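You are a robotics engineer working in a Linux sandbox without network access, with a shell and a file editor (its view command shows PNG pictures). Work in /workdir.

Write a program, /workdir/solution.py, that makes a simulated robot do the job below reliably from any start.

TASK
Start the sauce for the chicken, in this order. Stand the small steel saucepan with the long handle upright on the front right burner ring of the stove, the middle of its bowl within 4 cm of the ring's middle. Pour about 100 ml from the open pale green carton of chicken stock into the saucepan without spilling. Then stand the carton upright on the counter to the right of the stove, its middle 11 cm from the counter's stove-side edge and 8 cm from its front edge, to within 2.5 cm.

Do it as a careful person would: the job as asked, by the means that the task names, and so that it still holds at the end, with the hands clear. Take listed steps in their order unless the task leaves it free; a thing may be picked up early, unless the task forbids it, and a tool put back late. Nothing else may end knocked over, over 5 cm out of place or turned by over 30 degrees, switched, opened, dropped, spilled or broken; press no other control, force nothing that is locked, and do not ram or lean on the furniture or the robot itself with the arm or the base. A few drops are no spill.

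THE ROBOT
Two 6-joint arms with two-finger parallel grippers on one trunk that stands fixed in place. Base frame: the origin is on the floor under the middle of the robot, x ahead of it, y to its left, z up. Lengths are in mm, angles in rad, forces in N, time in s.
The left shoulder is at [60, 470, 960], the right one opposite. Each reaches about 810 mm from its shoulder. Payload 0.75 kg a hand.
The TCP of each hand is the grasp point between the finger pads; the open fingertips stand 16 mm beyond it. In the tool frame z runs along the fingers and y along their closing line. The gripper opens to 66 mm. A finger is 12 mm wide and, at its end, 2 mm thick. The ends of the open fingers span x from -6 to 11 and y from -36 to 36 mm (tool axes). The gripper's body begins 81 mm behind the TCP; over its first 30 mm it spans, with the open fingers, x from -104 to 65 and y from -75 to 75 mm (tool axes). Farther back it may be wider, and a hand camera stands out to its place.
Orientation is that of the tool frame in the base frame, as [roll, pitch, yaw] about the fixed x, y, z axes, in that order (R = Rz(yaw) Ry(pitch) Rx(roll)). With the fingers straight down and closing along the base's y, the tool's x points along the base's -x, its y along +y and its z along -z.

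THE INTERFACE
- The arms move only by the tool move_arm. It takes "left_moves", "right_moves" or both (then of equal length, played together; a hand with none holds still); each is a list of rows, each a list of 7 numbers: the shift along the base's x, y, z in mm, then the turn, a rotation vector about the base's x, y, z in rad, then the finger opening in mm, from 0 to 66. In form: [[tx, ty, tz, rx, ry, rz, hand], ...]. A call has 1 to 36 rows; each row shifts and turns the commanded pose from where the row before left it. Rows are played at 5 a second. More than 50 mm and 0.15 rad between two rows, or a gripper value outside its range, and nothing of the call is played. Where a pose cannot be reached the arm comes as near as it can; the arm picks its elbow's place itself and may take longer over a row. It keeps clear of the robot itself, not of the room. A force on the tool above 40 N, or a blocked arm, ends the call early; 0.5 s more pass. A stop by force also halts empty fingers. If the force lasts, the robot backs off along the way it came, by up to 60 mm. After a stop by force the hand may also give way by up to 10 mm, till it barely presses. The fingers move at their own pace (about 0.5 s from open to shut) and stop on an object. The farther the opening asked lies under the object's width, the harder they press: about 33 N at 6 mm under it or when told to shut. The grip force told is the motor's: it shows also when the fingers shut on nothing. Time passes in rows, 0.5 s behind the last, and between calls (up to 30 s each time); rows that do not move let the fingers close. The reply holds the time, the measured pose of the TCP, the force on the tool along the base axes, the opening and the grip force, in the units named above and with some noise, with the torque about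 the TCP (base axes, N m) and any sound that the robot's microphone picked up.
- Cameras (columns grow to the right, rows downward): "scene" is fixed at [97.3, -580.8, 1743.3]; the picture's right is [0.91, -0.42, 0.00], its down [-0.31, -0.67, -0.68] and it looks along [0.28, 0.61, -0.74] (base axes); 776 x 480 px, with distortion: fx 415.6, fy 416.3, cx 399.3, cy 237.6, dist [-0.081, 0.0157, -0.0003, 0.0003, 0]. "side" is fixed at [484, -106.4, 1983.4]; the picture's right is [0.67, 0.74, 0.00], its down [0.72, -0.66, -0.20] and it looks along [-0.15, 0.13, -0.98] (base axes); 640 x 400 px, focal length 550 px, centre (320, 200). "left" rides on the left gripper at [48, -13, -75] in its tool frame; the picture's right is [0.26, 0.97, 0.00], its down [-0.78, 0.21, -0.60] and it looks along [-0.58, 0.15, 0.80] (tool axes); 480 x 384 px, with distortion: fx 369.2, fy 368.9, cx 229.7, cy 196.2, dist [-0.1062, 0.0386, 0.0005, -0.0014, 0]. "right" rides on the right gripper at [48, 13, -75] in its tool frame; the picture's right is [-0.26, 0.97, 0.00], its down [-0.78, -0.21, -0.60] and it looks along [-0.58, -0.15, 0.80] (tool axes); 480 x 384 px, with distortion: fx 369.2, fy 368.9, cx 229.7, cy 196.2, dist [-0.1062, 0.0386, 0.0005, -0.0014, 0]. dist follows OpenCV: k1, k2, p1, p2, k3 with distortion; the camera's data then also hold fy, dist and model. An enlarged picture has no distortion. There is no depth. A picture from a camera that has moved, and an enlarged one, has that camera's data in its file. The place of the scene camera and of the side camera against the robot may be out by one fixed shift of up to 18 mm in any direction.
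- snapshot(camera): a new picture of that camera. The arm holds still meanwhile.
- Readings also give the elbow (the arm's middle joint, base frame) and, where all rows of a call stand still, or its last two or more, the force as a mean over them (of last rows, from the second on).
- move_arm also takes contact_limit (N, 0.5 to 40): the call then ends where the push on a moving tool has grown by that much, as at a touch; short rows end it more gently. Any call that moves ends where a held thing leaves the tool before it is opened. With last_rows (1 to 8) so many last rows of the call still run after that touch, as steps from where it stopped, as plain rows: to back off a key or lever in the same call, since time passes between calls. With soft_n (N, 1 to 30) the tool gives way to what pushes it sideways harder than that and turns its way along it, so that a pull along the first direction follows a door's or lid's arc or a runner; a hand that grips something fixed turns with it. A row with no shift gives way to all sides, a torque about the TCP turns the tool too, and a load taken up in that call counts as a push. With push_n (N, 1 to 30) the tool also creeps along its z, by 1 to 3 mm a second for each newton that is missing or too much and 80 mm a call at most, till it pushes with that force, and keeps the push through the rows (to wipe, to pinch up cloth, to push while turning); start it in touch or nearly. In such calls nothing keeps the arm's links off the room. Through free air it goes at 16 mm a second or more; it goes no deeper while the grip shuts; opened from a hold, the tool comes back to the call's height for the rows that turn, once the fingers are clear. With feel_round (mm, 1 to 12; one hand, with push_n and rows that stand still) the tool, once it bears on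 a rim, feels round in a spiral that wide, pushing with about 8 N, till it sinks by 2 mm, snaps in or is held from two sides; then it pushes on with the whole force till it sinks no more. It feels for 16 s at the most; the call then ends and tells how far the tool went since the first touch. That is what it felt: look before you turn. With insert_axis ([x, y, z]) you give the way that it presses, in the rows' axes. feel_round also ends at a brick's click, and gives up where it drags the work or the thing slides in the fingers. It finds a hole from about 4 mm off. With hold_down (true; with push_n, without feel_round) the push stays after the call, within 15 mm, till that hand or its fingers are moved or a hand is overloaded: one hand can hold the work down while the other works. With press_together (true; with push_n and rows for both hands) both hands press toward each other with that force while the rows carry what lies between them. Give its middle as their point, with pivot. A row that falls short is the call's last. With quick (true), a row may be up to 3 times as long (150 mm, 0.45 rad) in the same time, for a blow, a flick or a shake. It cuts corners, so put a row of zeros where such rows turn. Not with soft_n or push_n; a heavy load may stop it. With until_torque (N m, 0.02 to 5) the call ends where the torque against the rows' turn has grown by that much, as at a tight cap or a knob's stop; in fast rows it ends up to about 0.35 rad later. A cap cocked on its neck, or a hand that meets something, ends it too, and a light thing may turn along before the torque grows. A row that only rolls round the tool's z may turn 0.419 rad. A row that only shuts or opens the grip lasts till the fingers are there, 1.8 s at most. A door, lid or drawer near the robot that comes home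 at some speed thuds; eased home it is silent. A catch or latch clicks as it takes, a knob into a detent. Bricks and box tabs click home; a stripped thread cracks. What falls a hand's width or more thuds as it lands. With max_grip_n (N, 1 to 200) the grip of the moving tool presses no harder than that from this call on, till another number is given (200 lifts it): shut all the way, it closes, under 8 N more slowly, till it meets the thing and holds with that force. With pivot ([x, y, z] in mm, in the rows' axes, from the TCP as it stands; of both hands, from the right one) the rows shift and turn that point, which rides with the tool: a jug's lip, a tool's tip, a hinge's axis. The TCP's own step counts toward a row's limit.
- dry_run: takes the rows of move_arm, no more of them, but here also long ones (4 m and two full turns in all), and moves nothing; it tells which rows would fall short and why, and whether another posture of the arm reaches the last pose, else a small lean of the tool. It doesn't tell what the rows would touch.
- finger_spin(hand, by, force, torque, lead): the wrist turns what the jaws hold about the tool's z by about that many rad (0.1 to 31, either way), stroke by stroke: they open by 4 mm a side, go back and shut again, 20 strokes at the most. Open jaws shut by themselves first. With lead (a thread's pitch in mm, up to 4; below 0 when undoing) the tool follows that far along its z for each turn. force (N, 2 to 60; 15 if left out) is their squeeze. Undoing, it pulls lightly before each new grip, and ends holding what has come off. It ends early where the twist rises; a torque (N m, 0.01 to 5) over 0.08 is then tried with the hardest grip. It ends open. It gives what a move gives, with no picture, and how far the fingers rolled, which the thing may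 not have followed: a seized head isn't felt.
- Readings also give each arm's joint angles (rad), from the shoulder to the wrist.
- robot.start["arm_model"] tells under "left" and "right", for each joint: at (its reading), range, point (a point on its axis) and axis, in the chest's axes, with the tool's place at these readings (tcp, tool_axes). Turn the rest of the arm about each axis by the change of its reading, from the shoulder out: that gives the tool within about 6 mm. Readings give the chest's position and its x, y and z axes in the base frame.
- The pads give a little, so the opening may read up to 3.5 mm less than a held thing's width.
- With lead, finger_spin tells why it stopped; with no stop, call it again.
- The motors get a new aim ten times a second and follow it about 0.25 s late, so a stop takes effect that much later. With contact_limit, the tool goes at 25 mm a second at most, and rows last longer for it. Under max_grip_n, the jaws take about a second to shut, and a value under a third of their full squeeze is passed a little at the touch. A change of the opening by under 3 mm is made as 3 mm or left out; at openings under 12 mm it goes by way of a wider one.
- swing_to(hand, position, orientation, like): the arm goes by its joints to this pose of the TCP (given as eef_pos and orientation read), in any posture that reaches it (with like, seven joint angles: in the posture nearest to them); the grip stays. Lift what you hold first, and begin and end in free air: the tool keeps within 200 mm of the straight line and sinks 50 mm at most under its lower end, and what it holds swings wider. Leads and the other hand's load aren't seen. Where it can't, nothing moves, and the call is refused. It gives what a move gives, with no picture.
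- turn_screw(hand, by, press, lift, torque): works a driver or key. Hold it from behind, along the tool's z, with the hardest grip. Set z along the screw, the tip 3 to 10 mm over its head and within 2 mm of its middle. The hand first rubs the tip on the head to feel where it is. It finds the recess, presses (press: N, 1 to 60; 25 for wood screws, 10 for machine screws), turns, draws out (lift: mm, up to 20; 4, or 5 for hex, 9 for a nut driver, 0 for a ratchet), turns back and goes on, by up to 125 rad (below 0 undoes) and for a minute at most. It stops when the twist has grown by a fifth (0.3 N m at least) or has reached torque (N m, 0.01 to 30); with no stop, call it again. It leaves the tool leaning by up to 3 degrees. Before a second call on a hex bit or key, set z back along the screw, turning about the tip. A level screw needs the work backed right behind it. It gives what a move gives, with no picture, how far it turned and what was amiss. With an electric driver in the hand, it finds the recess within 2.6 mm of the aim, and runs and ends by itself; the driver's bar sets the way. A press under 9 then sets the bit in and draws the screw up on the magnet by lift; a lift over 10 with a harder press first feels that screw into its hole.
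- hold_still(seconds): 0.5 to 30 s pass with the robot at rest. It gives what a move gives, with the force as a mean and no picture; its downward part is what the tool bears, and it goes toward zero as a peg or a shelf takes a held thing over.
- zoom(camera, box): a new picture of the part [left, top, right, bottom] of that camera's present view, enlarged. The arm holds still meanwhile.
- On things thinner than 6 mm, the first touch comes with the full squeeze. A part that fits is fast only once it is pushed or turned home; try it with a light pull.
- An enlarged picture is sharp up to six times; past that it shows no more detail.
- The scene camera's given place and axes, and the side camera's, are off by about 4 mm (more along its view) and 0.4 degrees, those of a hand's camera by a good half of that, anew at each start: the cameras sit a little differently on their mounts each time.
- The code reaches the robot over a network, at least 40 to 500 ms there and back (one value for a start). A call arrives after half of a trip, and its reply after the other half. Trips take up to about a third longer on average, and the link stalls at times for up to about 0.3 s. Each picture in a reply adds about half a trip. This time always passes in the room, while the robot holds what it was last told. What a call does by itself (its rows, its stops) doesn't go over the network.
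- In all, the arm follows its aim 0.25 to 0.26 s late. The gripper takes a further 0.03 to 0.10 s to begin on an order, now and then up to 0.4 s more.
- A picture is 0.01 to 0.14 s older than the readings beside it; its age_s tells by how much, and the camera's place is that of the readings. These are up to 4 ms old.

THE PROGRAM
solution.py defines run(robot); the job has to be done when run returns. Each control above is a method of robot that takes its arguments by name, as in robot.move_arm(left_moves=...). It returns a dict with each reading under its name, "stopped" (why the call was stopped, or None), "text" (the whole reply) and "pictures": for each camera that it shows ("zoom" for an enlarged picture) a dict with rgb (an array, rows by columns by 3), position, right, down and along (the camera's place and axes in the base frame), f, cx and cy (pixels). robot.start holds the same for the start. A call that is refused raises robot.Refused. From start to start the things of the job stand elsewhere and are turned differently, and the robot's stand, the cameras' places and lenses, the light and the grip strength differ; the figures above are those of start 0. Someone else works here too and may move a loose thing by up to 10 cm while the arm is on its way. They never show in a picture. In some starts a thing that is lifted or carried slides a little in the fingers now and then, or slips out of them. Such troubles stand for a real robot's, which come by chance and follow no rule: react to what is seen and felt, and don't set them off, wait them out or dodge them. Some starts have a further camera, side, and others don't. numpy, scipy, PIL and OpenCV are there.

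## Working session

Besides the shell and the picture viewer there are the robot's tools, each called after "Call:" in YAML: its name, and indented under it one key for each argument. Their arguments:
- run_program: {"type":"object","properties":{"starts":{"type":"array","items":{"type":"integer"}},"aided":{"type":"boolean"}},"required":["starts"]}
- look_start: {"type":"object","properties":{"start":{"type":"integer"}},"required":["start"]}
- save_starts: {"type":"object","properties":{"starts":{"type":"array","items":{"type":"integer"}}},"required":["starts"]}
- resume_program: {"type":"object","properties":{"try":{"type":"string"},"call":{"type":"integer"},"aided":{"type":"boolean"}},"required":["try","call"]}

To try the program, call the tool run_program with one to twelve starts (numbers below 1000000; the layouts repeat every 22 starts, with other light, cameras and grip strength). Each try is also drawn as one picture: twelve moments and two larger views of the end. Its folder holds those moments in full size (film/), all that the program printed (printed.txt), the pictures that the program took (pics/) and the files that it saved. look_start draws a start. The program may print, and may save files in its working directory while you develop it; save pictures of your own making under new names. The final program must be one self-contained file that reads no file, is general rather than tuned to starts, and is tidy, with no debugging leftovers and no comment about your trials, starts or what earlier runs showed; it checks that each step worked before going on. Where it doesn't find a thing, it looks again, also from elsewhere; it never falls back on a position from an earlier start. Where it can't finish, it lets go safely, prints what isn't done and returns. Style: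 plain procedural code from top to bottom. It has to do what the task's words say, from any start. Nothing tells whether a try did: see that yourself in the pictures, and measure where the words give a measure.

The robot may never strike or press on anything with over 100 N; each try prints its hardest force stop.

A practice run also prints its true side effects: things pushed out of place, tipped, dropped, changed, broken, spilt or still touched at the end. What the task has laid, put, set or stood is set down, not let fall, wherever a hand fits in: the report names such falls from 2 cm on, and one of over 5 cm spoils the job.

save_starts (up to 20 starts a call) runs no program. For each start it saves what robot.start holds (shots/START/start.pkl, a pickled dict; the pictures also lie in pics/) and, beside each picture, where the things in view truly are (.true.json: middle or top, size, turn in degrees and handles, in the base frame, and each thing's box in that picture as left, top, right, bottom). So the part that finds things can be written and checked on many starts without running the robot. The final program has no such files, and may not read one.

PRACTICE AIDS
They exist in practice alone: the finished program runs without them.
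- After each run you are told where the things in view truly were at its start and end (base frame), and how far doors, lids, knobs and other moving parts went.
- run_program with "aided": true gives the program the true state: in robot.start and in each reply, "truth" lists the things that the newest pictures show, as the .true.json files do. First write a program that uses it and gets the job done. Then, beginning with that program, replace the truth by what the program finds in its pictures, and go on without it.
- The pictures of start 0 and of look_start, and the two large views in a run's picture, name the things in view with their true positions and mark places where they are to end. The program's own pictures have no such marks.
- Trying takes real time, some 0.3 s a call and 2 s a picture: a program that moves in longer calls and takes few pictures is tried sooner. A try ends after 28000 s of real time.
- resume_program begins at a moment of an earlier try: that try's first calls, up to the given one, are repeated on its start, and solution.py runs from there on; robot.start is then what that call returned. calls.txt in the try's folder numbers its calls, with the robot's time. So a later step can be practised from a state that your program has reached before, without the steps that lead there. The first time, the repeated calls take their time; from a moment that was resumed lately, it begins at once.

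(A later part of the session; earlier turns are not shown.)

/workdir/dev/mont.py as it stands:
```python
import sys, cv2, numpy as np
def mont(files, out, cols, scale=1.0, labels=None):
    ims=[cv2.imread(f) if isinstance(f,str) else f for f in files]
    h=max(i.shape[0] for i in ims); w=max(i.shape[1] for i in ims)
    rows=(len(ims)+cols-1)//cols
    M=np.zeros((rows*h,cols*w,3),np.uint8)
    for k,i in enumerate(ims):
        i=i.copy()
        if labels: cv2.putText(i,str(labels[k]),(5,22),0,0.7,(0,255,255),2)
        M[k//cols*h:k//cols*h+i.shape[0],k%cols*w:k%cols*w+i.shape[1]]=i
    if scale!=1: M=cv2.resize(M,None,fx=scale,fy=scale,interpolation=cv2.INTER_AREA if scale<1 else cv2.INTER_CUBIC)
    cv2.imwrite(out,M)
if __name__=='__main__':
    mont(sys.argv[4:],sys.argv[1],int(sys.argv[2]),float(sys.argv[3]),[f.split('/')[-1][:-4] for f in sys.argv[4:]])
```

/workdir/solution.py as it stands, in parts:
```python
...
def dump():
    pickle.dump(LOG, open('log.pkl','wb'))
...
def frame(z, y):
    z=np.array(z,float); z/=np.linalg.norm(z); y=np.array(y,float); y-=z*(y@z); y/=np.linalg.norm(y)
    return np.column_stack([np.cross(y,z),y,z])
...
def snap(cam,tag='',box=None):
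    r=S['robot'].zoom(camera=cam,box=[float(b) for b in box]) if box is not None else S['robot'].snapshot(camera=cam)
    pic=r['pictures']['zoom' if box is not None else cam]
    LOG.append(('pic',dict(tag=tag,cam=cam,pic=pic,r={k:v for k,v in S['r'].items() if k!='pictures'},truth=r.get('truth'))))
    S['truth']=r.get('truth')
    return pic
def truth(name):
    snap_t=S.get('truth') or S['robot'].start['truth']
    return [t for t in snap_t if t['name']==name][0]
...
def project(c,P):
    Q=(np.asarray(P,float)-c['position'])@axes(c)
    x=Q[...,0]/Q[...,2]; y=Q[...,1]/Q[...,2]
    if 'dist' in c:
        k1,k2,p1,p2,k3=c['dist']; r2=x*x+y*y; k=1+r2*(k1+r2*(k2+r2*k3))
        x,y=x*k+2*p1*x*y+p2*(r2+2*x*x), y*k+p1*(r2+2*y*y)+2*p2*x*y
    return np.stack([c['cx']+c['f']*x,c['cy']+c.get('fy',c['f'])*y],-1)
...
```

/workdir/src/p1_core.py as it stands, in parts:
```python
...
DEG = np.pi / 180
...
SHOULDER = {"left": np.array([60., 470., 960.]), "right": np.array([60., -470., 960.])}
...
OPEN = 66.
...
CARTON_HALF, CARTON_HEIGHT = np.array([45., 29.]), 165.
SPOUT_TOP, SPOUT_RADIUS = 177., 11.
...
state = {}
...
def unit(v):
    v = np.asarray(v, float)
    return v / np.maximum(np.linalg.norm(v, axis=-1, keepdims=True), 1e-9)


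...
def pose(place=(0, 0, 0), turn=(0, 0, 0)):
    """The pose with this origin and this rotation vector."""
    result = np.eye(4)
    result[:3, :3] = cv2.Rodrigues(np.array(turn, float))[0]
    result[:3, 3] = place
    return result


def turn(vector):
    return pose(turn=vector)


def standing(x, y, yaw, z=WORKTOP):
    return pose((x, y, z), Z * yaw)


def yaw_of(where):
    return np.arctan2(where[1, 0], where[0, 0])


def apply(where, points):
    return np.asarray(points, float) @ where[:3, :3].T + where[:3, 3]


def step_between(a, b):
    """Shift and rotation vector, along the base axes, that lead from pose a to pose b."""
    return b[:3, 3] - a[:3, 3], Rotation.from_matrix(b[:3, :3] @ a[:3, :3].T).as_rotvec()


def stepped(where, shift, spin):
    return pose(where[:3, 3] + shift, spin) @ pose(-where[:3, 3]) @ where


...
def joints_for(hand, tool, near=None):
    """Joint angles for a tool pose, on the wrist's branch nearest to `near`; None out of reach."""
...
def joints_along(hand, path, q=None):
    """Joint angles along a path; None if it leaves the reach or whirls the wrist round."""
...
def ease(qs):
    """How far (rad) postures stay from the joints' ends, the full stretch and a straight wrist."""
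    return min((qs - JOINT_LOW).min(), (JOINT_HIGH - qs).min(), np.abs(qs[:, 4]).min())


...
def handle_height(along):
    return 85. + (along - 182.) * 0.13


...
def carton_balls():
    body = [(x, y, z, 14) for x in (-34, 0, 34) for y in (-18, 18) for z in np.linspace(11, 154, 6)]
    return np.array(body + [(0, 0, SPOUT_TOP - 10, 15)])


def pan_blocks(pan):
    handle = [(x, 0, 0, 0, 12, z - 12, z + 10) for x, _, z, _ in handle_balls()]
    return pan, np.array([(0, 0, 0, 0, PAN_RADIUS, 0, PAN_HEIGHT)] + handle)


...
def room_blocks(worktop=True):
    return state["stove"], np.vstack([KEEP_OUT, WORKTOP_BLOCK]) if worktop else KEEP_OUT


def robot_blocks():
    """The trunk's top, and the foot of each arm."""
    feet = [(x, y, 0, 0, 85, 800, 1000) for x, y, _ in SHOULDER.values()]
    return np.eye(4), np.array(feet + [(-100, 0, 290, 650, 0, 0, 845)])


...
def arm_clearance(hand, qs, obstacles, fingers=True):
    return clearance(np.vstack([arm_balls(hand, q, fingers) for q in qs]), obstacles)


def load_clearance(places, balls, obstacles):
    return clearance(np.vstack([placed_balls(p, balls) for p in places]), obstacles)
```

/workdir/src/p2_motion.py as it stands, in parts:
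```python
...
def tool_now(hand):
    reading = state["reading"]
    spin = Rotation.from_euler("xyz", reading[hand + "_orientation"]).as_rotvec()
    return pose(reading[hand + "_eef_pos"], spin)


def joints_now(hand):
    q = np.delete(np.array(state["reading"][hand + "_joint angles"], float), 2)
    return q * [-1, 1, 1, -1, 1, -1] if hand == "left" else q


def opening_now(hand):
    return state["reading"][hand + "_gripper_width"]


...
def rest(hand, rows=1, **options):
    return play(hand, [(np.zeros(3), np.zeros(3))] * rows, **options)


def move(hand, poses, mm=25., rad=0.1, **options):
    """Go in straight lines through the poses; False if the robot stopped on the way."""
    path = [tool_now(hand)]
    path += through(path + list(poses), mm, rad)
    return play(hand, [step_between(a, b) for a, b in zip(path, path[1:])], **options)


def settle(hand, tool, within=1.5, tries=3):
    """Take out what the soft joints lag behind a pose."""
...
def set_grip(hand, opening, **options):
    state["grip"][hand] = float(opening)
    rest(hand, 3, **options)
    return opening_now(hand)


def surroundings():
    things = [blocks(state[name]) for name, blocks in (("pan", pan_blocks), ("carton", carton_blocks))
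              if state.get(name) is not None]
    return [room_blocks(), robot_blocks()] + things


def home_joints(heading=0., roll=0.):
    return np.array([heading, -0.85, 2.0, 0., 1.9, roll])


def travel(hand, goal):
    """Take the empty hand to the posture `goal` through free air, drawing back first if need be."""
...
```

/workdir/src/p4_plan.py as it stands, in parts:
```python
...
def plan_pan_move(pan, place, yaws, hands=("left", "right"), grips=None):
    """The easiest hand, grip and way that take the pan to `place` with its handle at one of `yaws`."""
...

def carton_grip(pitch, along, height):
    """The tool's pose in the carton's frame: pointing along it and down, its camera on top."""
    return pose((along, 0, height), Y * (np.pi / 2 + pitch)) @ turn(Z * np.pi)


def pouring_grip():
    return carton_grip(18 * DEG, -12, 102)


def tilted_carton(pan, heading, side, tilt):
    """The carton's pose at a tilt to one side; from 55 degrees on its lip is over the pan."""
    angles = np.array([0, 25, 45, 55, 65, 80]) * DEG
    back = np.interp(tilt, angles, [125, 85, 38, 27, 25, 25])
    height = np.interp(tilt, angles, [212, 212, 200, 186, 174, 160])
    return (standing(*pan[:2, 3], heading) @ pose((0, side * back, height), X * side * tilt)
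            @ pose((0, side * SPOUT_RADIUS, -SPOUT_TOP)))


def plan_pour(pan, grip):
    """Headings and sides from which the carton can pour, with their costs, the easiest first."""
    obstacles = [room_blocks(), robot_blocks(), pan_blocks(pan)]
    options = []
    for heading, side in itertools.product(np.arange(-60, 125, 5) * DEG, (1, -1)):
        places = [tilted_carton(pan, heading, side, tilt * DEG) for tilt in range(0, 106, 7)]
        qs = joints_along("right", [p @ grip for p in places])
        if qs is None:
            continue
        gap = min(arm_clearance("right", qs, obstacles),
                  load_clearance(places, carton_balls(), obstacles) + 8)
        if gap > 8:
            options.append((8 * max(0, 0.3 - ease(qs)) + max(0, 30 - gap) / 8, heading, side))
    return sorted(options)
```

```bash
cd /workdir; python3 - <<'E'
import re
s=open('src/p4_plan.py').read()
s=s[:s.index('def carton_grip')]
s+='''def carton_grip(pitch, along, height):
    """The tool's pose in the carton's frame, pointing along it and down by `pitch`."""
    return pose((along, 0, height), Y * (np.pi / 2 + pitch))


def pouring_grip():
    return carton_grip(18 * DEG, -12, 100)


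def tilted_carton(pan, stance, tilt):
    """The carton's pose at a tilt to one side; from 55 degrees on its lip is over the pan."""
    heading, side, short = stance
    angles = np.array([0, 25, 45, 55, 65, 80]) * DEG
    back = np.interp(tilt, angles, [125, 85, 38, 27, 25, 25])
    height = np.interp(tilt, angles, [212, 212, 200, 186, 174, 160])
    return (standing(*pan[:2, 3], heading) @ pose((-short, side * back, height), X * side * tilt)
            @ pose((0, side * SPOUT_RADIUS, -SPOUT_TOP)))


def plan_pour(pan, grip):
    """The stances from which the carton can pour, with their costs, the easiest first."""
    obstacles = [room_blocks(), robot_blocks(), pan_blocks(pan)]
    options = []
    for stance in itertools.product(np.arange(-60, 125, 6) * DEG, (1, -1), (0, 12, 22)):
        places = [tilted_carton(pan, stance, tilt * DEG) for tilt in range(0, 106, 7)]
        qs = joints_along("right", [p @ grip for p in places])
        if qs is None:
            continue
        gap = min(arm_clearance("right", qs, obstacles),
                  load_clearance(places, carton_balls(), obstacles))
        if gap > 6:
            cost = 8 * max(0, 0.35 - ease(qs)) + max(0, 25 - gap) / 8 + stance[2] / 15
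            options.append((cost, stance))
    return sorted(options)


'''
open('src/p4_plan.py','w').write(s)
E
cat > dev/t3.py <<'E'
import sys; sys.path.insert(0,'/workdir/dev')
from t2 import *
for B,off in [((510,100),0),((560,150),0),((560,150),18),((610,0),0),((510,-100),0),((460,-350),0)]:
    state['stove']=standing(*B,0)
    for psi in (90,130,185):
        o=plan_pour(standing(B[0]-off*.63,B[1]-off*.78,psi*DEG),pouring_grip())
        print(B,off,psi,round(np.arctan2(B[1]+470,B[0]-60)/DEG),' '.join(f'{round(h/DEG)}/{s}/{k}:{c:.1f}' for c,(h,s,k) in o[:9]))
E
python3 dev/t3.py
```

```text
(510, 100) 0 90 52 84/1/0:1.7 18/-1/0:1.7 24/-1/0:1.7 90/1/0:1.7 12/-1/0:1.7 78/1/0:1.7 96/1/0:1.7 6/-1/22:1.7 84/1/22:1.7
(510, 100) 0 130 52 84/1/0:1.7 24/-1/0:1.7 18/-1/0:1.7 90/1/0:1.7 12/-1/0:1.7 78/1/0:1.7 96/1/0:1.7 6/-1/22:1.7 84/1/22:1.7
(510, 100) 0 185 52 18/-1/0:1.7 24/-1/0:1.7 12/-1/0:1.7 6/-1/22:1.7 6/-1/12:1.8 18/-1/12:1.8 12/-1/12:1.8 24/-1/12:1.8 12/-1/22:1.9
(560, 150) 0 90 51 72/1/22:2.2 60/1/22:2.2 66/1/22:2.5 60/1/12:2.5 66/1/12:2.6 78/1/22:2.7 54/1/22:2.8 30/-1/22:2.9 72/1/12:2.9
(560, 150) 0 130 51 72/1/22:2.2 78/1/22:2.7 30/-1/22:2.9 72/1/12:2.9 36/-1/12:3.1 30/-1/12:3.1 24/-1/22:3.4 66/1/22:3.5 66/1/12:3.9
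(560, 150) 0 185 51 30/-1/22:2.9 36/-1/12:3.1 30/-1/12:3.1 24/-1/22:3.4 36/-1/22:4.2
(560, 150) 18 90 51 78/1/22:1.7 60/1/0:2.0 72/1/12:2.2 72/1/22:2.2 78/1/12:2.2 72/1/0:2.3 30/-1/0:2.3 84/1/22:2.3 66/1/0:2.3
(560, 150) 18 130 51 78/1/22:1.7 72/1/12:2.2 72/1/22:2.2 78/1/12:2.2 30/-1/0:2.3 84/1/22:2.3 72/1/0:2.6 24/-1/12:2.7 78/1/0:2.7
(560, 150) 18 185 51 30/-1/0:2.3 24/-1/12:2.7 36/-1/0:3.0 30/-1/12:3.1 24/-1/0:3.1 24/-1/22:3.3 18/-1/22:3.8 30/-1/22:4.0 18/-1/12:4.2
(610, 0) 0 90 41 12/-1/0:1.7 84/1/0:1.7 0/-1/0:1.7 66/1/0:1.7 78/1/0:1.7 72/1/0:1.7 6/-1/0:1.7 66/1/22:1.7 6/-1/22:1.7
(610, 0) 0 130 41 84/1/0:1.7 12/-1/0:1.7 0/-1/0:1.7 78/1/0:1.7 6/-1/0:1.7 6/-1/22:1.7 72/1/22:1.7 84/1/22:1.7 0/-1/22:1.7
(610, 0) 0 185 41 12/-1/0:1.7 0/-1/0:1.7 6/-1/0:1.7 6/-1/22:1.7 6/-1/12:1.8 0/-1/12:1.8 12/-1/12:1.8 12/-1/22:1.9 -6/-1/0:1.9
(510, -100) 0 90 39 66/1/0:1.7 78/1/0:1.7 90/1/0:1.7 -12/-1/0:1.7 84/1/0:1.7 6/-1/0:1.7 -24/-1/0:1.7 12/-1/0:1.7 72/1/0:1.7
(510, -100) 0 130 39 78/1/0:1.7 90/1/0:1.7 -12/-1/0:1.7 12/-1/0:1.7 6/-1/0:1.7 84/1/0:1.7 -24/-1/0:1.7 -18/-1/0:1.7 -6/-1/0:1.7
(510, -100) 0 185 39 12/-1/0:1.7 6/-1/0:1.7 -6/-1/0:1.7 0/-1/0:1.7 6/-1/22:1.7 0/-1/12:1.8 6/-1/12:1.8 12/-1/12:1.8 12/-1/22:1.9
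(460, -350) 0 90 17 -36/-1/0:1.7 -12/-1/0:1.7 -30/-1/0:1.7 -18/-1/0:1.7 60/1/0:1.7 72/1/0:1.7 48/1/0:1.7 -42/-1/0:1.7 66/1/0:1.7
(460, -350) 0 130 17 -36/-1/0:1.7 -12/-1/0:1.7 -30/-1/0:1.7 -18/-1/0:1.7 -42/-1/0:1.7 -24/-1/0:1.7 -30/-1/22:1.7 72/1/22:1.7 -36/-1/22:1.7
(460, -350) 0 185 17 -12/-1/0:2.3 -6/-1/0:2.6 -6/-1/12:3.7 -6/-1/22:4.6
```

```bash
cd /workdir; cat > src/p3_vision.py <<'E'
# ---------------------------------------------------------------- pictures

def camera_pose(picture):
    u, _, vt = np.linalg.svd(np.column_stack([picture[k] for k in ("right", "down", "along")]))
    result = pose(picture["position"])
    result[:3, :3] = u @ vt
    return result


def to_pixels(view, seen):
    """Pixels of points that are given in the camera's own frame."""
    x, y = np.moveaxis(np.clip(seen[..., :2] / np.maximum(seen[..., 2:], 5), -1.5, 1.5), -1, 0)
    k1, k2, p1, p2, k3 = view.get("dist", np.zeros(5))
    r2 = x * x + y * y
    k = 1 + r2 * (k1 + r2 * (k2 + r2 * k3))
    u = x * k + 2 * p1 * x * y + p2 * (r2 + 2 * x * x)
    v = y * k + p1 * (r2 + 2 * y * y) + 2 * p2 * x * y
    return np.stack([view["cx"] + view["f"] * u, view["cy"] + view.get("fy", view["f"]) * v], -1) - 0.5


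def project(view, points, eye=None):
    return to_pixels(view, apply(np.linalg.inv(view["eye"] if eye is None else eye), points))


def sample(image, pixels):
    """The image's values at any array of pixel places; zero outside it."""
    flat = np.asarray(pixels, np.float32).reshape(-1, 2)
    padded = np.pad(flat, ((0, -len(flat) % 2048), (0, 0))).reshape(-1, 2048, 2)
    values = cv2.remap(image, padded, None, cv2.INTER_LINEAR).reshape(-1, *image.shape[2:])
    return values[:len(flat)].reshape(*pixels.shape[:-1], *image.shape[2:])


def finger_hull(side, opening):
    inner = opening / 2 - 3
    return np.array([(x, side * (inner + y), z) for z, xs, ys in
                     ((19, (-8, 12), (0, 9)), (-45, (-24, 26), (0, 36))) for x in xs for y in ys])


def as_view(camera, picture):
    """A picture with its camera's pose, and the part of it that the fingers leave free."""
    view = dict(picture, eye=state["shift"][camera] @ camera_pose(picture), camera=camera)
    view["image"] = cv2.GaussianBlur(picture["rgb"].astype(np.float32), (0, 0), 0.8)
    view["free"] = np.ones(picture["rgb"].shape[:2], np.float32)
    view["pivot"] = view["eye"][:3, 3]
    if camera in SHOULDER:
        view["tool"] = camera_pose(picture) @ np.linalg.inv(state["given mount"][camera])
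        view["eye"] = view["tool"] @ state["mount"][camera]
        view["pivot"] = view["tool"][:3, 3]
        for side in (-1, 1):
            hull = project(view, apply(view["tool"], finger_hull(side, opening_now(camera))))
            cv2.fillConvexPoly(view["free"], cv2.convexHull(hull.astype(np.int32)), 0)
    return view


def look(camera, points=None):
    """A new picture; with points, an enlarged one of the part that holds them."""
    robot = state["robot"]
    if points is not None:
        whole = robot.start["pictures"][camera]
        eye = (tool_now(camera) @ state["mount"][camera] if camera in SHOULDER
               else state["shift"][camera] @ camera_pose(whole))
        pixels, size = project(whole, points, eye), whole["rgb"].shape[1::-1]
        low, high = np.clip(pixels.min(0), 0, size), np.clip(pixels.max(0), 0, size)
        if (high - low).min() > 20:
            reply = robot.zoom(camera=camera, box=[int(v) for v in (*low, *high)])
            return as_view(camera, reply["pictures"]["zoom"])
    return as_view(camera, robot.snapshot(camera=camera)["pictures"][camera])


def turned_eye(view, error):
    """Where the camera is if what carries it is truly turned by `error` from its reading."""
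    return pose(view["pivot"], error) @ pose(-view["pivot"]) @ view["eye"]


def line(a, b, n):
    return np.array(a, float) + np.linspace(0.04, 0.96, n)[:, None] * np.subtract(b, a)


def circle(centre, radius, n):
    t = np.linspace(0, 2 * np.pi, n, endpoint=False)
    return np.array(centre, float) + radius * np.column_stack([np.cos(t), np.sin(t), 0 * t])


def trace(view, pixels, reach, ridge):
    """Search across a drawn curve for the edge, or the thin bright line, that it stands for."""
    normal = unit(np.gradient(pixels, axis=0)) @ [[0, 1], [-1, 0]]
    offsets = np.arange(-reach - 3, reach + 3.1, 0.5)
    across = pixels[:, None] + offsets[:, None] * normal[:, None]
    colour, free = sample(view["image"], across), sample(view["free"], across) > 0.99
    if ridge:
        grey = colour.mean(-1)
        strength = 2 * np.maximum(grey[:, 6:-6] - np.maximum(grey[:, :-12], grey[:, 12:]), 0)
    else:
        strength = np.linalg.norm(colour[:, 8:-4] - colour[:, 4:-8], axis=-1)
    strength, offsets = np.sqrt(strength) * (free[:, :-12] & free[:, 12:]), offsets[6:-6]
    backed = strength + 2 * gaussian_filter1d(strength, 2, axis=0, mode="nearest")
    best = np.clip((backed * np.exp(-0.25 * (offsets / reach) ** 2)).argmax(1), 1, len(offsets) - 2)
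    before, peak, after = (strength[np.arange(len(best)), best + k] for k in (-1, 0, 1))
    fine = np.clip(0.5 * (after - before) / np.maximum(2 * peak - before - after, 1e-3), -1, 1)
    in_view = free[:, free.shape[1] // 2]
    found = pixels + normal * (offsets[best] + 0.5 * fine)[:, None]
    return found, normal, np.clip(peak ** 2 / 12 - 0.3, 0, 1) * in_view, in_view


def fit_curves(view, curves, into_camera, x, expected, spread, reaches, ridge=False):
    """Fit the parameters x so that a model's curves lie on the picture's edges.

    curves(x) lists the model's curves, into_camera(x) is the pose that takes them into the
    camera's frame. Gives x, how many points lie on an edge, and their share of those in view.
    """
    for reach in reaches:
        drawn = curves(x)
        traced = [trace(view, to_pixels(view, apply(into_camera(x), c)), reach, ridge) for c in drawn]
        found, normal, weight, in_view = map(np.concatenate, zip(*traced))
        points = np.vstack(drawn)

        def gaps(x):
            return ((to_pixels(view, apply(into_camera(x), points)) - found) * normal).sum(1)

        for scale in np.maximum(reach / np.array([2, 4, 4]), 0.6):
            trust = 0.5 * weight / np.hypot(1, gaps(x) / scale) / max(1, reach / 4)
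            x = least_squares(lambda x: np.r_[trust * gaps(x), (x - expected) / spread], x,
                              x_scale=spread, max_nfev=4).x
    on_edge = ((np.abs(gaps(x)) < 1.5) & (weight > 0.3)).sum()
    return x, on_edge, on_edge / max(in_view.sum(), 1)


def carton_curves(eye):
    """The carton's outline as seen from a point of its own frame, and the spout's mouth."""
    corners = CARTON_HALF * [(1, 1), (-1, 1), (-1, -1), (1, -1)]
    facing = [eye[1] > CARTON_HALF[1], eye[0] < -CARTON_HALF[0],
              eye[1] < -CARTON_HALF[1], eye[0] > CARTON_HALF[0]]
    curves = [circle((0, 0, SPOUT_TOP), SPOUT_RADIUS, 24)] if eye[2] > SPOUT_TOP + 15 else []
    for k in range(4):
        a, b = corners[k], corners[(k + 1) % 4]
        if facing[k]:
            curves.append(line((*a, 0), (*b, 0), 12))
        if facing[k] != (eye[2] > CARTON_HEIGHT):
            curves.append(line((*a, CARTON_HEIGHT), (*b, CARTON_HEIGHT), 24))
        if facing[k] != facing[k - 1]:
            curves.append(line((*a, 0), (*a, CARTON_HEIGHT), 40))
    return curves


def fit_standing(view, curves_from, where, error, spread, reaches):
    """Fit an upright thing's pose and the turn `error` of the hand that looks at it."""
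    def into_camera(x):
        return np.linalg.inv(turned_eye(view, x[4:])) @ pose(x[:3], Z * x[3])

    def curves(x):
        return curves_from(np.linalg.inv(into_camera(x))[:3, 3])

    start = np.r_[where[:3, 3], yaw_of(where), error]
    x, count, share = fit_curves(view, curves, into_camera, start, start, np.array(spread), reaches)
    return pose(x[:3], Z * x[3]), x[4:], count, share


def as_read(tool, error):
    """The reading at which a hand that is turned by `error` truly has this pose."""
    return stepped(tool, np.zeros(3), -error)


def plan_view(hand, target, headings, slopes, distances, obstacles=(), aim=(0.03, -0.12)):
    """A posture from which the hand's camera looks at a point; earlier choices are preferred."""
    obstacles = surroundings() + list(obstacles)
    centred = turn(np.cross(unit((*aim, 1)), Z)) @ np.linalg.inv(state["mount"][hand])
    options = []
    for (i, heading), (j, slope), (k, distance) in itertools.product(*map(enumerate, (headings, slopes, distances))):
        for roll in np.arange(-5, 7) * np.pi / 6:
            eye = pose(target, Z * heading) @ turn(Y * (np.pi / 2 + slope)) @ pose(-Z * distance, Z * (roll + np.pi / 2))
            q = joints_for(hand, eye @ centred)
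            if q is not None:
                options.append((0.3 * (i + j + k) + 0.15 * abs(roll) + 6 * max(0, 0.25 - ease(q[None])), q))
    for _, q in sorted(options, key=lambda option: option[0]):
        if arm_clearance(hand, [q], obstacles) > 28:
            return q
    return None


def begin(robot):
    state.clear()
    state.update(robot=robot, reading=robot.start, grip=dict.fromkeys(SHOULDER, OPEN),
                 shift={camera: np.eye(4) for camera in robot.start["pictures"]})
    mounts = {hand: np.linalg.inv(tool_now(hand)) @ camera_pose(robot.start["pictures"][hand]) for hand in SHOULDER}
    state.update({"given mount": mounts, "mount": dict(mounts)})


E
cat > dev/shim.py <<'E'
import pickle, traceback
np.set_printoptions(precision=2, suppress=True, linewidth=200)
LOG=[]
class Spy:
    def __init__(s,r): s.r=r; s.start=r.start; s.Refused=r.Refused; s.truth={}; s.note(r.start); s.n=0
    def note(s,x):
        for t in x.get('truth') or []: s.truth[t['name']]=t
    def __getattr__(s,k):
        def f(**kw):
            x=getattr(s.r,k)(**kw); s.note(x); s.n+=1
            if x.get('stopped'): print('STOP',s.n,x['stopped'])
            extra=[l for l in x['text'].split('\n') if not l.startswith(('left','right','chest','t:','taken','truth')) and 'times' not in l]
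            if extra: print('TEXT',s.n,extra)
            LOG.append(dict(n=s.n,call=k,kw=kw,reply=x,tag=state.get('tag'),reading=state.get('reading') and {a:b for a,b in state['reading'].items() if a not in('pictures','truth','text')},
                            st={a:state[a] for a in ('stove','pan','carton','mount','shift') if a in state}))
            return x
        return f
def true_pose(name):
    t=state['robot'].truth[name]
    if name=='front right burner': return standing(*t['top'][:2],0)
    y=t['yaw']*DEG
    if name=='small saucepan': return standing(t['centre'][0]-83*np.cos(y),t['centre'][1]-83*np.sin(y),y)
    return standing(*t['centre'][:2],y+np.pi,914)
def show(*names):
    for n in names: print('   TRUE',state['robot'].n,{k:v for k,v in state['robot'].truth[n].items() if k not in('box','size')})
_run=run
def run(robot):
    spy=Spy(robot)
    try: _run(spy)
    finally: pickle.dump(dict(start=robot.start,log=LOG),open('log.pkl','wb'))
E
cat > dev/mk.sh <<'E'
#!/bin/bash
# usage: mk.sh experiment.py
cd /workdir; cat src/p1_core.py src/p2_motion.py src/p3*.py src/p4_plan.py "$@" dev/shim.py > solution.py; python3 -m py_compile solution.py
E
chmod +x dev/mk.sh
cat > dev/e3.py <<'E'
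def tag(t): state['tag']=t
def run(robot):
    begin(robot)
    state.update(stove=true_pose('front right burner'),pan=true_pose('small saucepan'),carton=true_pose('stock carton'))
    pan=state['pan']; B=state['stove'][:2,3]
    cost,(hand,grip,way)=plan_pan_move(pan,B,[(a*DEG,0) for a in (90,110,130,150,170,185)])
    travel(hand,joints_for(hand,pose(Z*55)@pan@grip)); settle(hand,pose(Z*55)@pan@grip)
    tag('pan above'); look(hand)
    move(hand,[pan@grip],mm=12); settle(hand,pan@grip)
    tag('pan at'); look(hand)
    print('width',set_grip(hand,0),state['reading'][hand+'_grasp_force'])
    tag('pan held'); look(hand); show('small saucepan')
    move(hand,[way[0]@grip],mm=8); print(tool_now(hand)[:3,3],(way[0]@grip)[:3,3],state['reading'][hand+'_wrist_force'])
    tag('pan lifted'); look(hand); show('small saucepan')
    move(hand,[w@grip for w in way],mm=20,rad=.12)
    tag('pan carried'); look(hand); show('small saucepan'); print(opening_now(hand))
    look('scene',apply(state['stove'],[(-200,-150,0),(150,250,200)]))
    end=pose(-Z*25)@way[-1]
    for k in range(6):
        move(hand,[pose(-Z*6)@tool_now(hand)],mm=3); print(tool_now(hand)[:3,3],(end@grip)[2,3],state['reading'][hand+'_wrist_force'])
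        if tool_now(hand)[2,3]<(end@grip)[2,3]: break
    tag('pan down'); look(hand); show('small saucepan')
    set_grip(hand,50); move(hand,[pose(Z*45)@tool_now(hand)])
    tag('pan left'); look(hand); show('small saucepan'); state['pan']=true_pose('small saucepan')
    set_grip(hand,66)
    travel(hand,home_joints())
    # carton
    h='right'; carton=state['carton']; G1=carton_grip(50*DEG,10,137); err=np.zeros(3)
    tag('carton')
    offs=[(-75,40,85),(-50,22,72),(-5,0,55)]
    travel(h,joints_for(h,carton@pose(offs[0])@G1))
    for i,o in enumerate(offs):
        T=as_read(carton@pose(o)@G1,err); move(h,[T]); settle(h,T)
        v=look(h); s=.05 if i==0 else .012
        carton,err,n,sh=fit_standing(v,carton_curves,carton,err,[10,10,6,.03,s,s,s/2],(25,16,10,6,3,2) if i==0 else (12,6,3,2))
        print(i,carton[:3,3],yaw_of(carton)/DEG,err/DEG,n,sh)
        if i==1:
            for g in (44,22,66): set_grip(h,g); look(h)
    state['mount'][h]=state['mount'][h]
    carton=carton@pose((0,2.5,0))
    for z in (55,40,0):
        T=as_read(carton@pose((0,0,z))@G1,err); move(h,[T],mm=6); settle(h,T); print(z,step_between(T,tool_now(h))[0]); look(h); show('stock carton')
    print('width',set_grip(h,0),state['reading'][h+'_grasp_force']); look(h); show('stock carton')
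    held=np.linalg.inv(carton)@tool_now(h)
    stage=state['stove']@standing(-100,-262,35*DEG,2)
    up=pose(Z*20)
    move(h,[up@carton@held],mm=6); look(h); show('stock carton'); print(tool_now(h)[:3,3],(up@carton@held)[:3,3],state['reading'][h+'_wrist_force'])
    move(h,[up@pose((-40,0,0))@carton@held,up@stage@held],mm=10,rad=.07); look(h); show('stock carton')
    move(h,[stage@held],mm=4); look(h); show('stock carton'); print(tool_now(h)[:3,3],(stage@held)[:3,3],state['reading'][h+'_wrist_force'])
    set_grip(h,66); look(h); show('stock carton')
    here=tool_now(h)@np.linalg.inv(G1); G2=pouring_grip()
    move(h,[here@G2],mm=6,rad=.05); settle(h,here@G2); look(h); show('stock carton'); print(joints_now(h))
    print('width',set_grip(h,0),state['reading'][h+'_grasp_force']); look(h); show('stock carton')
    look('scene',apply(state['stove'],[(-250,-450,0),(100,100,200)]))
E
dev/mk.sh dev/e3.py
```

```text
(no output)
```

Call:
run_program:
  starts: [0]
  aided: true

```text
start 0: the program ran to its end; ended at 102 s after 77 calls; force stops 0; side effects: stock is still touched; picture: runs/005_start0/film.png
truly, at the start (base frame, mm): small saucepan middle [491.0, 181.0, 962.0], turned -87.0 degrees; front right burner top [510.0, 100.0, 912.0], turned -90.0 degrees; stock carton middle [462.0, -131.0, 1002.0], turned -90.0 degrees; kitchen counter middle [706.0, -1200.0, 949.0], turned -90.0 degrees; chicken breast middle [346.0, -514.0, 935.0]; chicken breast middle [342.0, -383.0, 929.0]; baking sheet middle [419.0, -524.0, 932.0], turned -72.0 degrees; chicken breast middle [455.0, -445.0, 935.0]; grinder head middle [573.0, -427.0, 1051.0], turned to 0.0 degrees (shut 0.0, open 360.0); hot water knob middle [579.0, -348.0, 1173.0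], turned to 0.0 degrees (shut 0.0, open 90.0); chicken breast middle [406.0, -657.0, 938.0]; chicken breast middle [501.0, -599.0, 936.0]; pepper grinder middle [573.0, -427.0, 975.0], turned -38.0 degrees; steel milk jug middle [552.0, -266.0, 998.0], turned -85.0 degrees; carton cap middle [400.0, -50.0, 918.0], turned -90.0 degrees; drip grid middle [567.0, -249.0, 955.0], turned -90.0 degrees
truly, at the end (base frame, mm): small saucepan middle [425.0, 96.0, 962.0], turned -179.0 degrees; front right burner top [510.0, 100.0, 912.0], turned -90.0 degrees; stock carton middle [420.0, -183.0, 1004.0], turned -153.0 degrees; kitchen counter middle [706.0, -1200.0, 949.0], turned -90.0 degrees; coffee button middle [589.0, -149.0, 1132.0], slid to -0.0 (shut 0.0, open 2.0); steel milk jug middle [552.0, -266.0, 998.0], turned -85.0 degrees; espresso power button middle [589.0, -149.0, 1182.0], slid to -0.0 (shut 0.0, open 2.0); carton cap middle [400.0, -50.0, 918.0], turned -90.0 degrees; drip grid middle [567.0, -249.0, 955.0], turned -90.0 degrees; drip tray middle [567.0, -249.0, 934.0], turned -90.0 degrees; hot water knob middle [579.0, -348.0, 1173.0], turned to 0.0 degrees (shut 0.0, open 90.0); chicken breast middle [342.0, -383.0, 929.0]; grinder head middle [573.0, -427.0, 1051.0], turned to 0.0 degrees (shut 0.0, open 360.0); chicken breast middle [455.0, -445.0, 935.0]; pepper grinder middle [573.0, -427.0, 975.0], turned -38.0 degrees; chicken breast middle [346.0, -514.0, 935.0]
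truly, parts that move: grinder head turns from 0 (shut) to 360 (open) degrees: 0 at the start, 0 to 0 on the way, 0 at the end; hot water knob turns from 0 (shut) to 90 (open) degrees: 0 at the start, 0 to 0 on the way, 0 at the end; coffee button slides from 0 (shut) to 2 (open) mm: -0 at the start, -0 to -0 on the way, -0 at the end; espresso power button slides from 0 (shut) to 2 (open) mm: -0 at the start, -0 to -0 on the way, -0 at the end
9.4] 989.5899999999999 [7.9, -9.0, 3.0]
[385.7  87.8 994.1] 989.5899999999999 [9.3, -10.4, 3.3]
[385.9  87.7 990.9] 989.5899999999999 [11.3, -12.5, 8.1]
   TRUE 24 {'name': 'small saucepan', 'centre': [425.0, 96.0, 962.0], 'yaw': -179.0, 'tilt': 0, 'foot_top_z': [912.0, 1012.0], 'handles': [[326.0, 93.0, 997.0]]}
   TRUE 27 {'name': 'small saucepan', 'centre': [425.0, 96.0, 962.0], 'yaw': -179.0, 'tilt': 0, 'foot_top_z': [912.0, 1011.0], 'handles': [[326.0, 93.0, 997.0]]}
0 [ 459.87 -130.87  909.47] 90.91012106915576 [ 1.67 -1.23 -0.68] 100 1.0
1 [ 460.04 -131.19  909.81] 91.29439633857415 [ 1.64 -1.25 -0.7 ] 93 0.9789473684210527
2 [ 459.54 -133.76  910.5 ] 90.53007853784287 [ 1.8  -0.95 -0.67] 84 0.9882352941176471
55 [ 0.95  0.69 -5.  ]
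   TRUE 55 {'name': 'stock carton', 'centre': [462.0, -131.0, 1002.0], 'yaw': -90.0, 'tilt': 0, 'foot_top_z': [914.0, 1091.0]}
40 [-1.65 -0.61  5.  ]
   TRUE 60 {'name': 'stock carton', 'centre': [462.0, -131.0, 1002.0], 'yaw': -90.0, 'tilt': 0, 'foot_top_z': [914.0, 1091.0]}
0 [ 0.65  0.19 40.1 ]
   TRUE 62 {'name': 'stock carton', 'centre': [463.0, -131.0, 1002.0], 'yaw': -90.0, 'tilt': 1, 'foot_top_z': [913.0, 1091.0]}
width 39.8 30.8
   TRUE 64 {'name': 'stock carton', 'centre': [463.0, -129.0, 1003.0], 'yaw': -91.0, 'tilt': 1, 'foot_top_z': [914.0, 1093.0]}
   TRUE 66 {'name': 'stock carton', 'centre': [462.0, -130.0, 1003.0], 'yaw': -92.0, 'tilt': 1, 'foot_top_z': [914.0, 1092.0]}
[ 453.3 -122.3 1091.6] [ 455.1 -121.1 1110.7] [-12.5, -6.8, 5.7]
STOP 67 stopped in row 5 (right hand): the held thing left the tool; the commanded pose is now the measured one
TEXT 67 ['stopped in row 5 (right hand): the held thing left the tool; the commanded pose is now the measured one']
   TRUE 68 {'name': 'stock carton', 'centre': [443.0, -129.0, 1006.0], 'yaw': -90.0, 'tilt': 10, 'foot_top_z': [914.0, 1098.0]}
   TRUE 70 {'name': 'stock carton', 'centre': [424.0, -167.0, 1007.0], 'yaw': -140.0, 'tilt': 11, 'foot_top_z': [914.0, 1099.0]}
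[ 423.2 -150.9 1098.5] [ 419.36 -153.22 1094.2 ] [12.9, 9.8, 6.1]
   TRUE 72 {'name': 'stock carton', 'centre': [431.0, -175.0, 1004.0], 'yaw': -140.0, 'tilt': 4, 'foot_top_z': [914.0, 1095.0]}
   TRUE 74 {'name': 'stock carton', 'centre': [425.0, -189.0, 1002.0], 'yaw': -154.0, 'tilt': 1, 'foot_top_z': [913.0, 1091.0]}
[ 0.79 -0.2   2.24 -2.52  0.34  2.47]
width 40.9 33.4
   TRUE 76 {'name': 'stock carton', 'centre': [421.0, -183.0, 1004.0], 'yaw': -153.0, 'tilt': 4, 'foot_top_z': [914.0, 1094.0]}
```

```bash
cd /workdir; head -22 runs/005_start0/printed.txt | cut -c1-220; cat > dev/pics.py <<'E'
import sys,pickle; sys.path.insert(0,'/workdir/dev')
from mont import mont
def load(run):
    import glob
    d=glob.glob(f'/workdir/runs/{run}*')[0]; return pickle.load(open(d+'/log.pkl','rb'))
if __name__=='__main__':
    L=load(sys.argv[1])['log']; ns=eval(sys.argv[2]); P=[x for x in L if x['reply'].get('pictures') and x['n'] in ns]
    mont([list(x['reply']['pictures'].values())[0]['rgb'][...,::-1] for x in P],'/workdir/dev/m1.png',int(sys.argv[3]),float(sys.argv[4]),[x['n'] for x in P])
E
python3 dev/pics.py 005 'list(range(5,17))+[55,60,62,64,72,74,76]' 4 0.85; python3 - <<'E'
import sys; sys.path.insert(0,'/workdir/dev')
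from pics import *
for x in load('005')['log']:
    if x['call']=='move_arm' and 50<x['n']<77: r=x['reply']; print(x['n'],r['right_eef_pos'],r['right_wrist_force'],r['right_gripper_width'],r['right_grasp_force'],len(x['kw']['right_moves']),[round(v,1) for v in x['kw']['right_moves'][0][:3]])
E
```

```text
width 11.9 32.4
   TRUE 12 {'name': 'small saucepan', 'centre': [497.0, 181.0, 962.0], 'yaw': -91.0, 'tilt': 0, 'foot_top_z': [912.0, 1012.0], 'handles': [[494.0, 82.0, 998.0]]}
[ 492.7  140.5 1015.5] [ 493.2   139.06 1014.59] [-10.2, 8.8, -12.6]
   TRUE 14 {'name': 'small saucepan', 'centre': [496.0, 180.0, 983.0], 'yaw': -93.0, 'tilt': 9, 'foot_top_z': [909.0, 1057.0], 'handles': [[492.0, 88.0, 1034.0]]}
   TRUE 16 {'name': 'small saucepan', 'centre': [422.0, 99.0, 983.0], 'yaw': -179.0, 'tilt': 9, 'foot_top_z': [909.0, 1058.0], 'handles': [[330.0, 97.0, 1034.0]]}
11.9
[ 387.5   89.1 1015.6] 989.5899999999999 [10.8, -11.8, 3.5]
[ 386.8   88.5 1009.8] 989.5899999999999 [10.9, -11.2, 3.0]
[ 386.6   88.3 1003.8] 989.5899999999999 [11.6, -10.9, 3.2]
[386.5  88.1 999.4] 989.5899999999999 [7.9, -9.0, 3.0]
[385.7  87.8 994.1] 989.5899999999999 [9.3, -10.4, 3.3]
[385.9  87.7 990.9] 989.5899999999999 [11.3, -12.5, 8.1]
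   TRUE 24 {'name': 'small saucepan', 'centre': [425.0, 96.0, 962.0], 'yaw': -179.0, 'tilt': 0, 'foot_top_z': [912.0, 1012.0], 'handles': [[326.0, 93.0, 997.0]]}
   TRUE 27 {'name': 'small saucepan', 'centre': [425.0, 96.0, 962.0], 'yaw': -179.0, 'tilt': 0, 'foot_top_z': [912.0, 1011.0], 'handles': [[326.0, 93.0, 997.0]]}
0 [ 459.87 -130.87  909.47] 90.91012106915576 [ 1.67 -1.23 -0.68] 100 1.0
1 [ 460.04 -131.19  909.81] 91.29439633857415 [ 1.64 -1.25 -0.7 ] 93 0.9789473684210527
2 [ 459.54 -133.76  910.5 ] 90.53007853784287 [ 1.8  -0.95 -0.67] 84 0.9882352941176471
55 [ 0.95  0.69 -5.  ]
   TRUE 55 {'name': 'stock carton', 'centre': [462.0, -131.0, 1002.0], 'yaw': -90.0, 'tilt': 0, 'foot_top_z': [914.0, 1091.0]}
40 [-1.65 -0.61  5.  ]
   TRUE 60 {'name': 'stock carton', 'centre': [462.0, -131.0, 1002.0], 'yaw': -90.0, 'tilt': 0, 'foot_top_z': [914.0, 1091.0]}
0 [ 0.65  0.19 40.1 ]
51 [459.6, -122.6, 1100.3] [4.7, 1.4, 3.2] 65.9 0.1 1 [-3.1, 2.0, 1.6]
52 [459.6, -121.8, 1095.5] [17.1, 8.0, 7.5] 65.9 0.1 2 [-1.9, -0.8, 1.5]
53 [459.1, -122.1, 1095.0] [14.0, 8.5, 2.8] 65.9 0.1 2 [-1.9, -1.4, 4.9]
54 [457.9, -123.1, 1097.5] [8.7, 6.0, -1.2] 65.9 0.1 2 [-1.5, -1.2, 5.2]
56 [455.4, -123.9, 1092.8] [18.6, 11.1, 6.7] 65.9 0.1 2 [-0.5, -0.3, -5.0]
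57 [455.5, -124.2, 1092.2] [17.9, 9.8, 9.2] 65.9 0.1 2 [1.1, 0.1, -3.7]
58 [455.5, -124.2, 1092.3] [7.4, 3.6, 2.7] 65.9 0.1 2 [1.0, 0.3, -3.3]
59 [455.3, -124.4, 1092.5] [-3.1, -0.8, -1.6] 65.9 0.1 2 [1.0, 0.3, -3.4]
61 [457.6, -123.6, 1087.6] [11.0, 3.2, 29.5] 66.1 0.2 8 [0.2, 0.1, -5.6]
63 [455.1, -121.1, 1090.7] [12.1, 5.1, 32.9] 39.8 30.8 3 [0.0, 0.0, 0.0]
65 [453.3, -122.3, 1091.6] [-12.5, -6.8, 5.7] 39.6 30.5 4 [0.0, 0.0, 5.0]
67 [427.0, -121.9, 1096.4] [-10.7, -6.4, -7.6] 21.4 33.3 19 [-7.6, 0.2, 3.8]
69 [423.2, -150.9, 1098.5] [12.9, 9.8, 6.1] 20.9 32.6 10 [-0.8, -3.1, -0.2]
71 [422.2, -150.9, 1098.7] [-2.2, -4.8, -4.5] 65.5 0.6 3 [0.0, 0.0, 0.0]
73 [410.2, -172.0, 1095.6] [13.0, 1.5, 25.1] 66.1 1.0 12 [-1.2, -1.2, -3.2]
75 [410.9, -173.8, 1099.6] [12.6, -0.5, 22.9] 40.9 33.4 3 [0.0, 0.0, 0.0]
```

View /workdir/dev/m1.png

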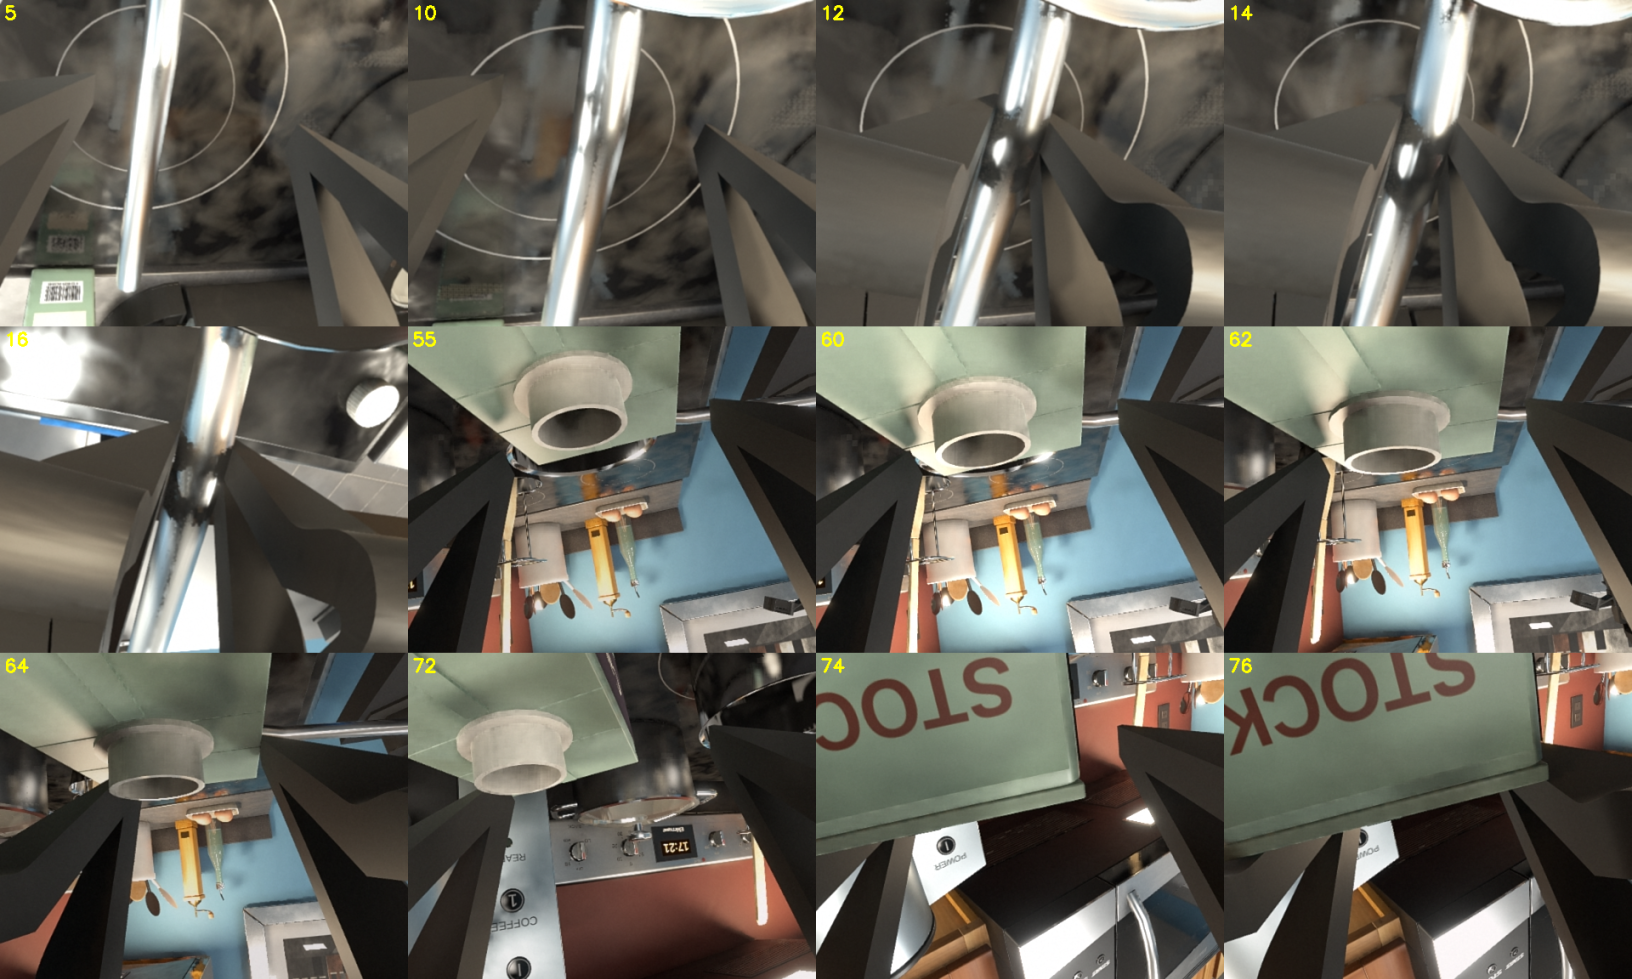

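```bash
cd /workdir; cat > dev/e4.py <<'E'
def tag(t): state['tag']=t
def rim_grip(az,lean,depth=14):
    return turn(Z*az)@pose((PAN_RADIUS-3,0,PAN_HEIGHT-depth),X*lean)@turn(Y*np.pi)@turn(Z*np.pi/2)
def run(robot):
    begin(robot)
    state.update(stove=true_pose('front right burner'),pan=true_pose('small saucepan'),carton=true_pose('stock carton'))
    for hand in ('left','right'):
        q=joints_for(hand,pose((330,470 if hand=='left' else -470,1200),Y*(115*DEG))@turn(Z*0))
        q=joints_for(hand,turn(Z*0)@pose((200,(470 if hand=='left' else -470)+(-1 if hand=='left' else 1)*330,1200),Z*(-1 if hand=='left' else 1)*70*DEG)@turn(Y*150*DEG))
        travel(hand,q); tag('fingers '+hand)
        for g in (66,44,22,66): set_grip(hand,g); look(hand)
        travel(hand,home_joints())
    hand='left'
    def hg(r,pitch,dz=0): return pose((r,0,handle_height(r)))@turn(Y*(np.pi+pitch*DEG))@pose(Z*dz)
    for name,grip in [('r98',hg(98,0)),('r110 p45',hg(110,45)),('r105 deep',hg(105,0,20)),('r100 p45 deep',hg(100,45,15)),('rim',rim_grip(90*DEG,0)),('rim lean',rim_grip(70*DEG,0,22)@turn(Y*30*DEG))]:
        pan=state['pan']
        q=joints_for(hand,pose(Z*60)@pan@grip)
        if q is None: print(name,'no'); continue
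        travel(hand,q); settle(hand,pose(Z*60)@pan@grip)
        tag(name); look(hand)
        move(hand,[pan@grip],mm=12,contact_limit=15); settle(hand,pan@grip)
        print(name,'width',set_grip(hand,0),state['reading'][hand+'_grasp_force']); look(hand); show('small saucepan')
        T=tool_now(hand); move(hand,[pose(Z*40)@T],mm=8); rest(hand,8); print('   ',step_between(T,tool_now(hand))[0],step_between(T,tool_now(hand))[1]/DEG)
        look(hand); show('small saucepan')
        move(hand,[T],mm=5); set_grip(hand,50); move(hand,[pose(Z*60)@tool_now(hand)]); set_grip(hand,66)
        look('scene'); state['pan']=true_pose('small saucepan')
E
dev/mk.sh dev/e4.py
```

```text
(no output)
```

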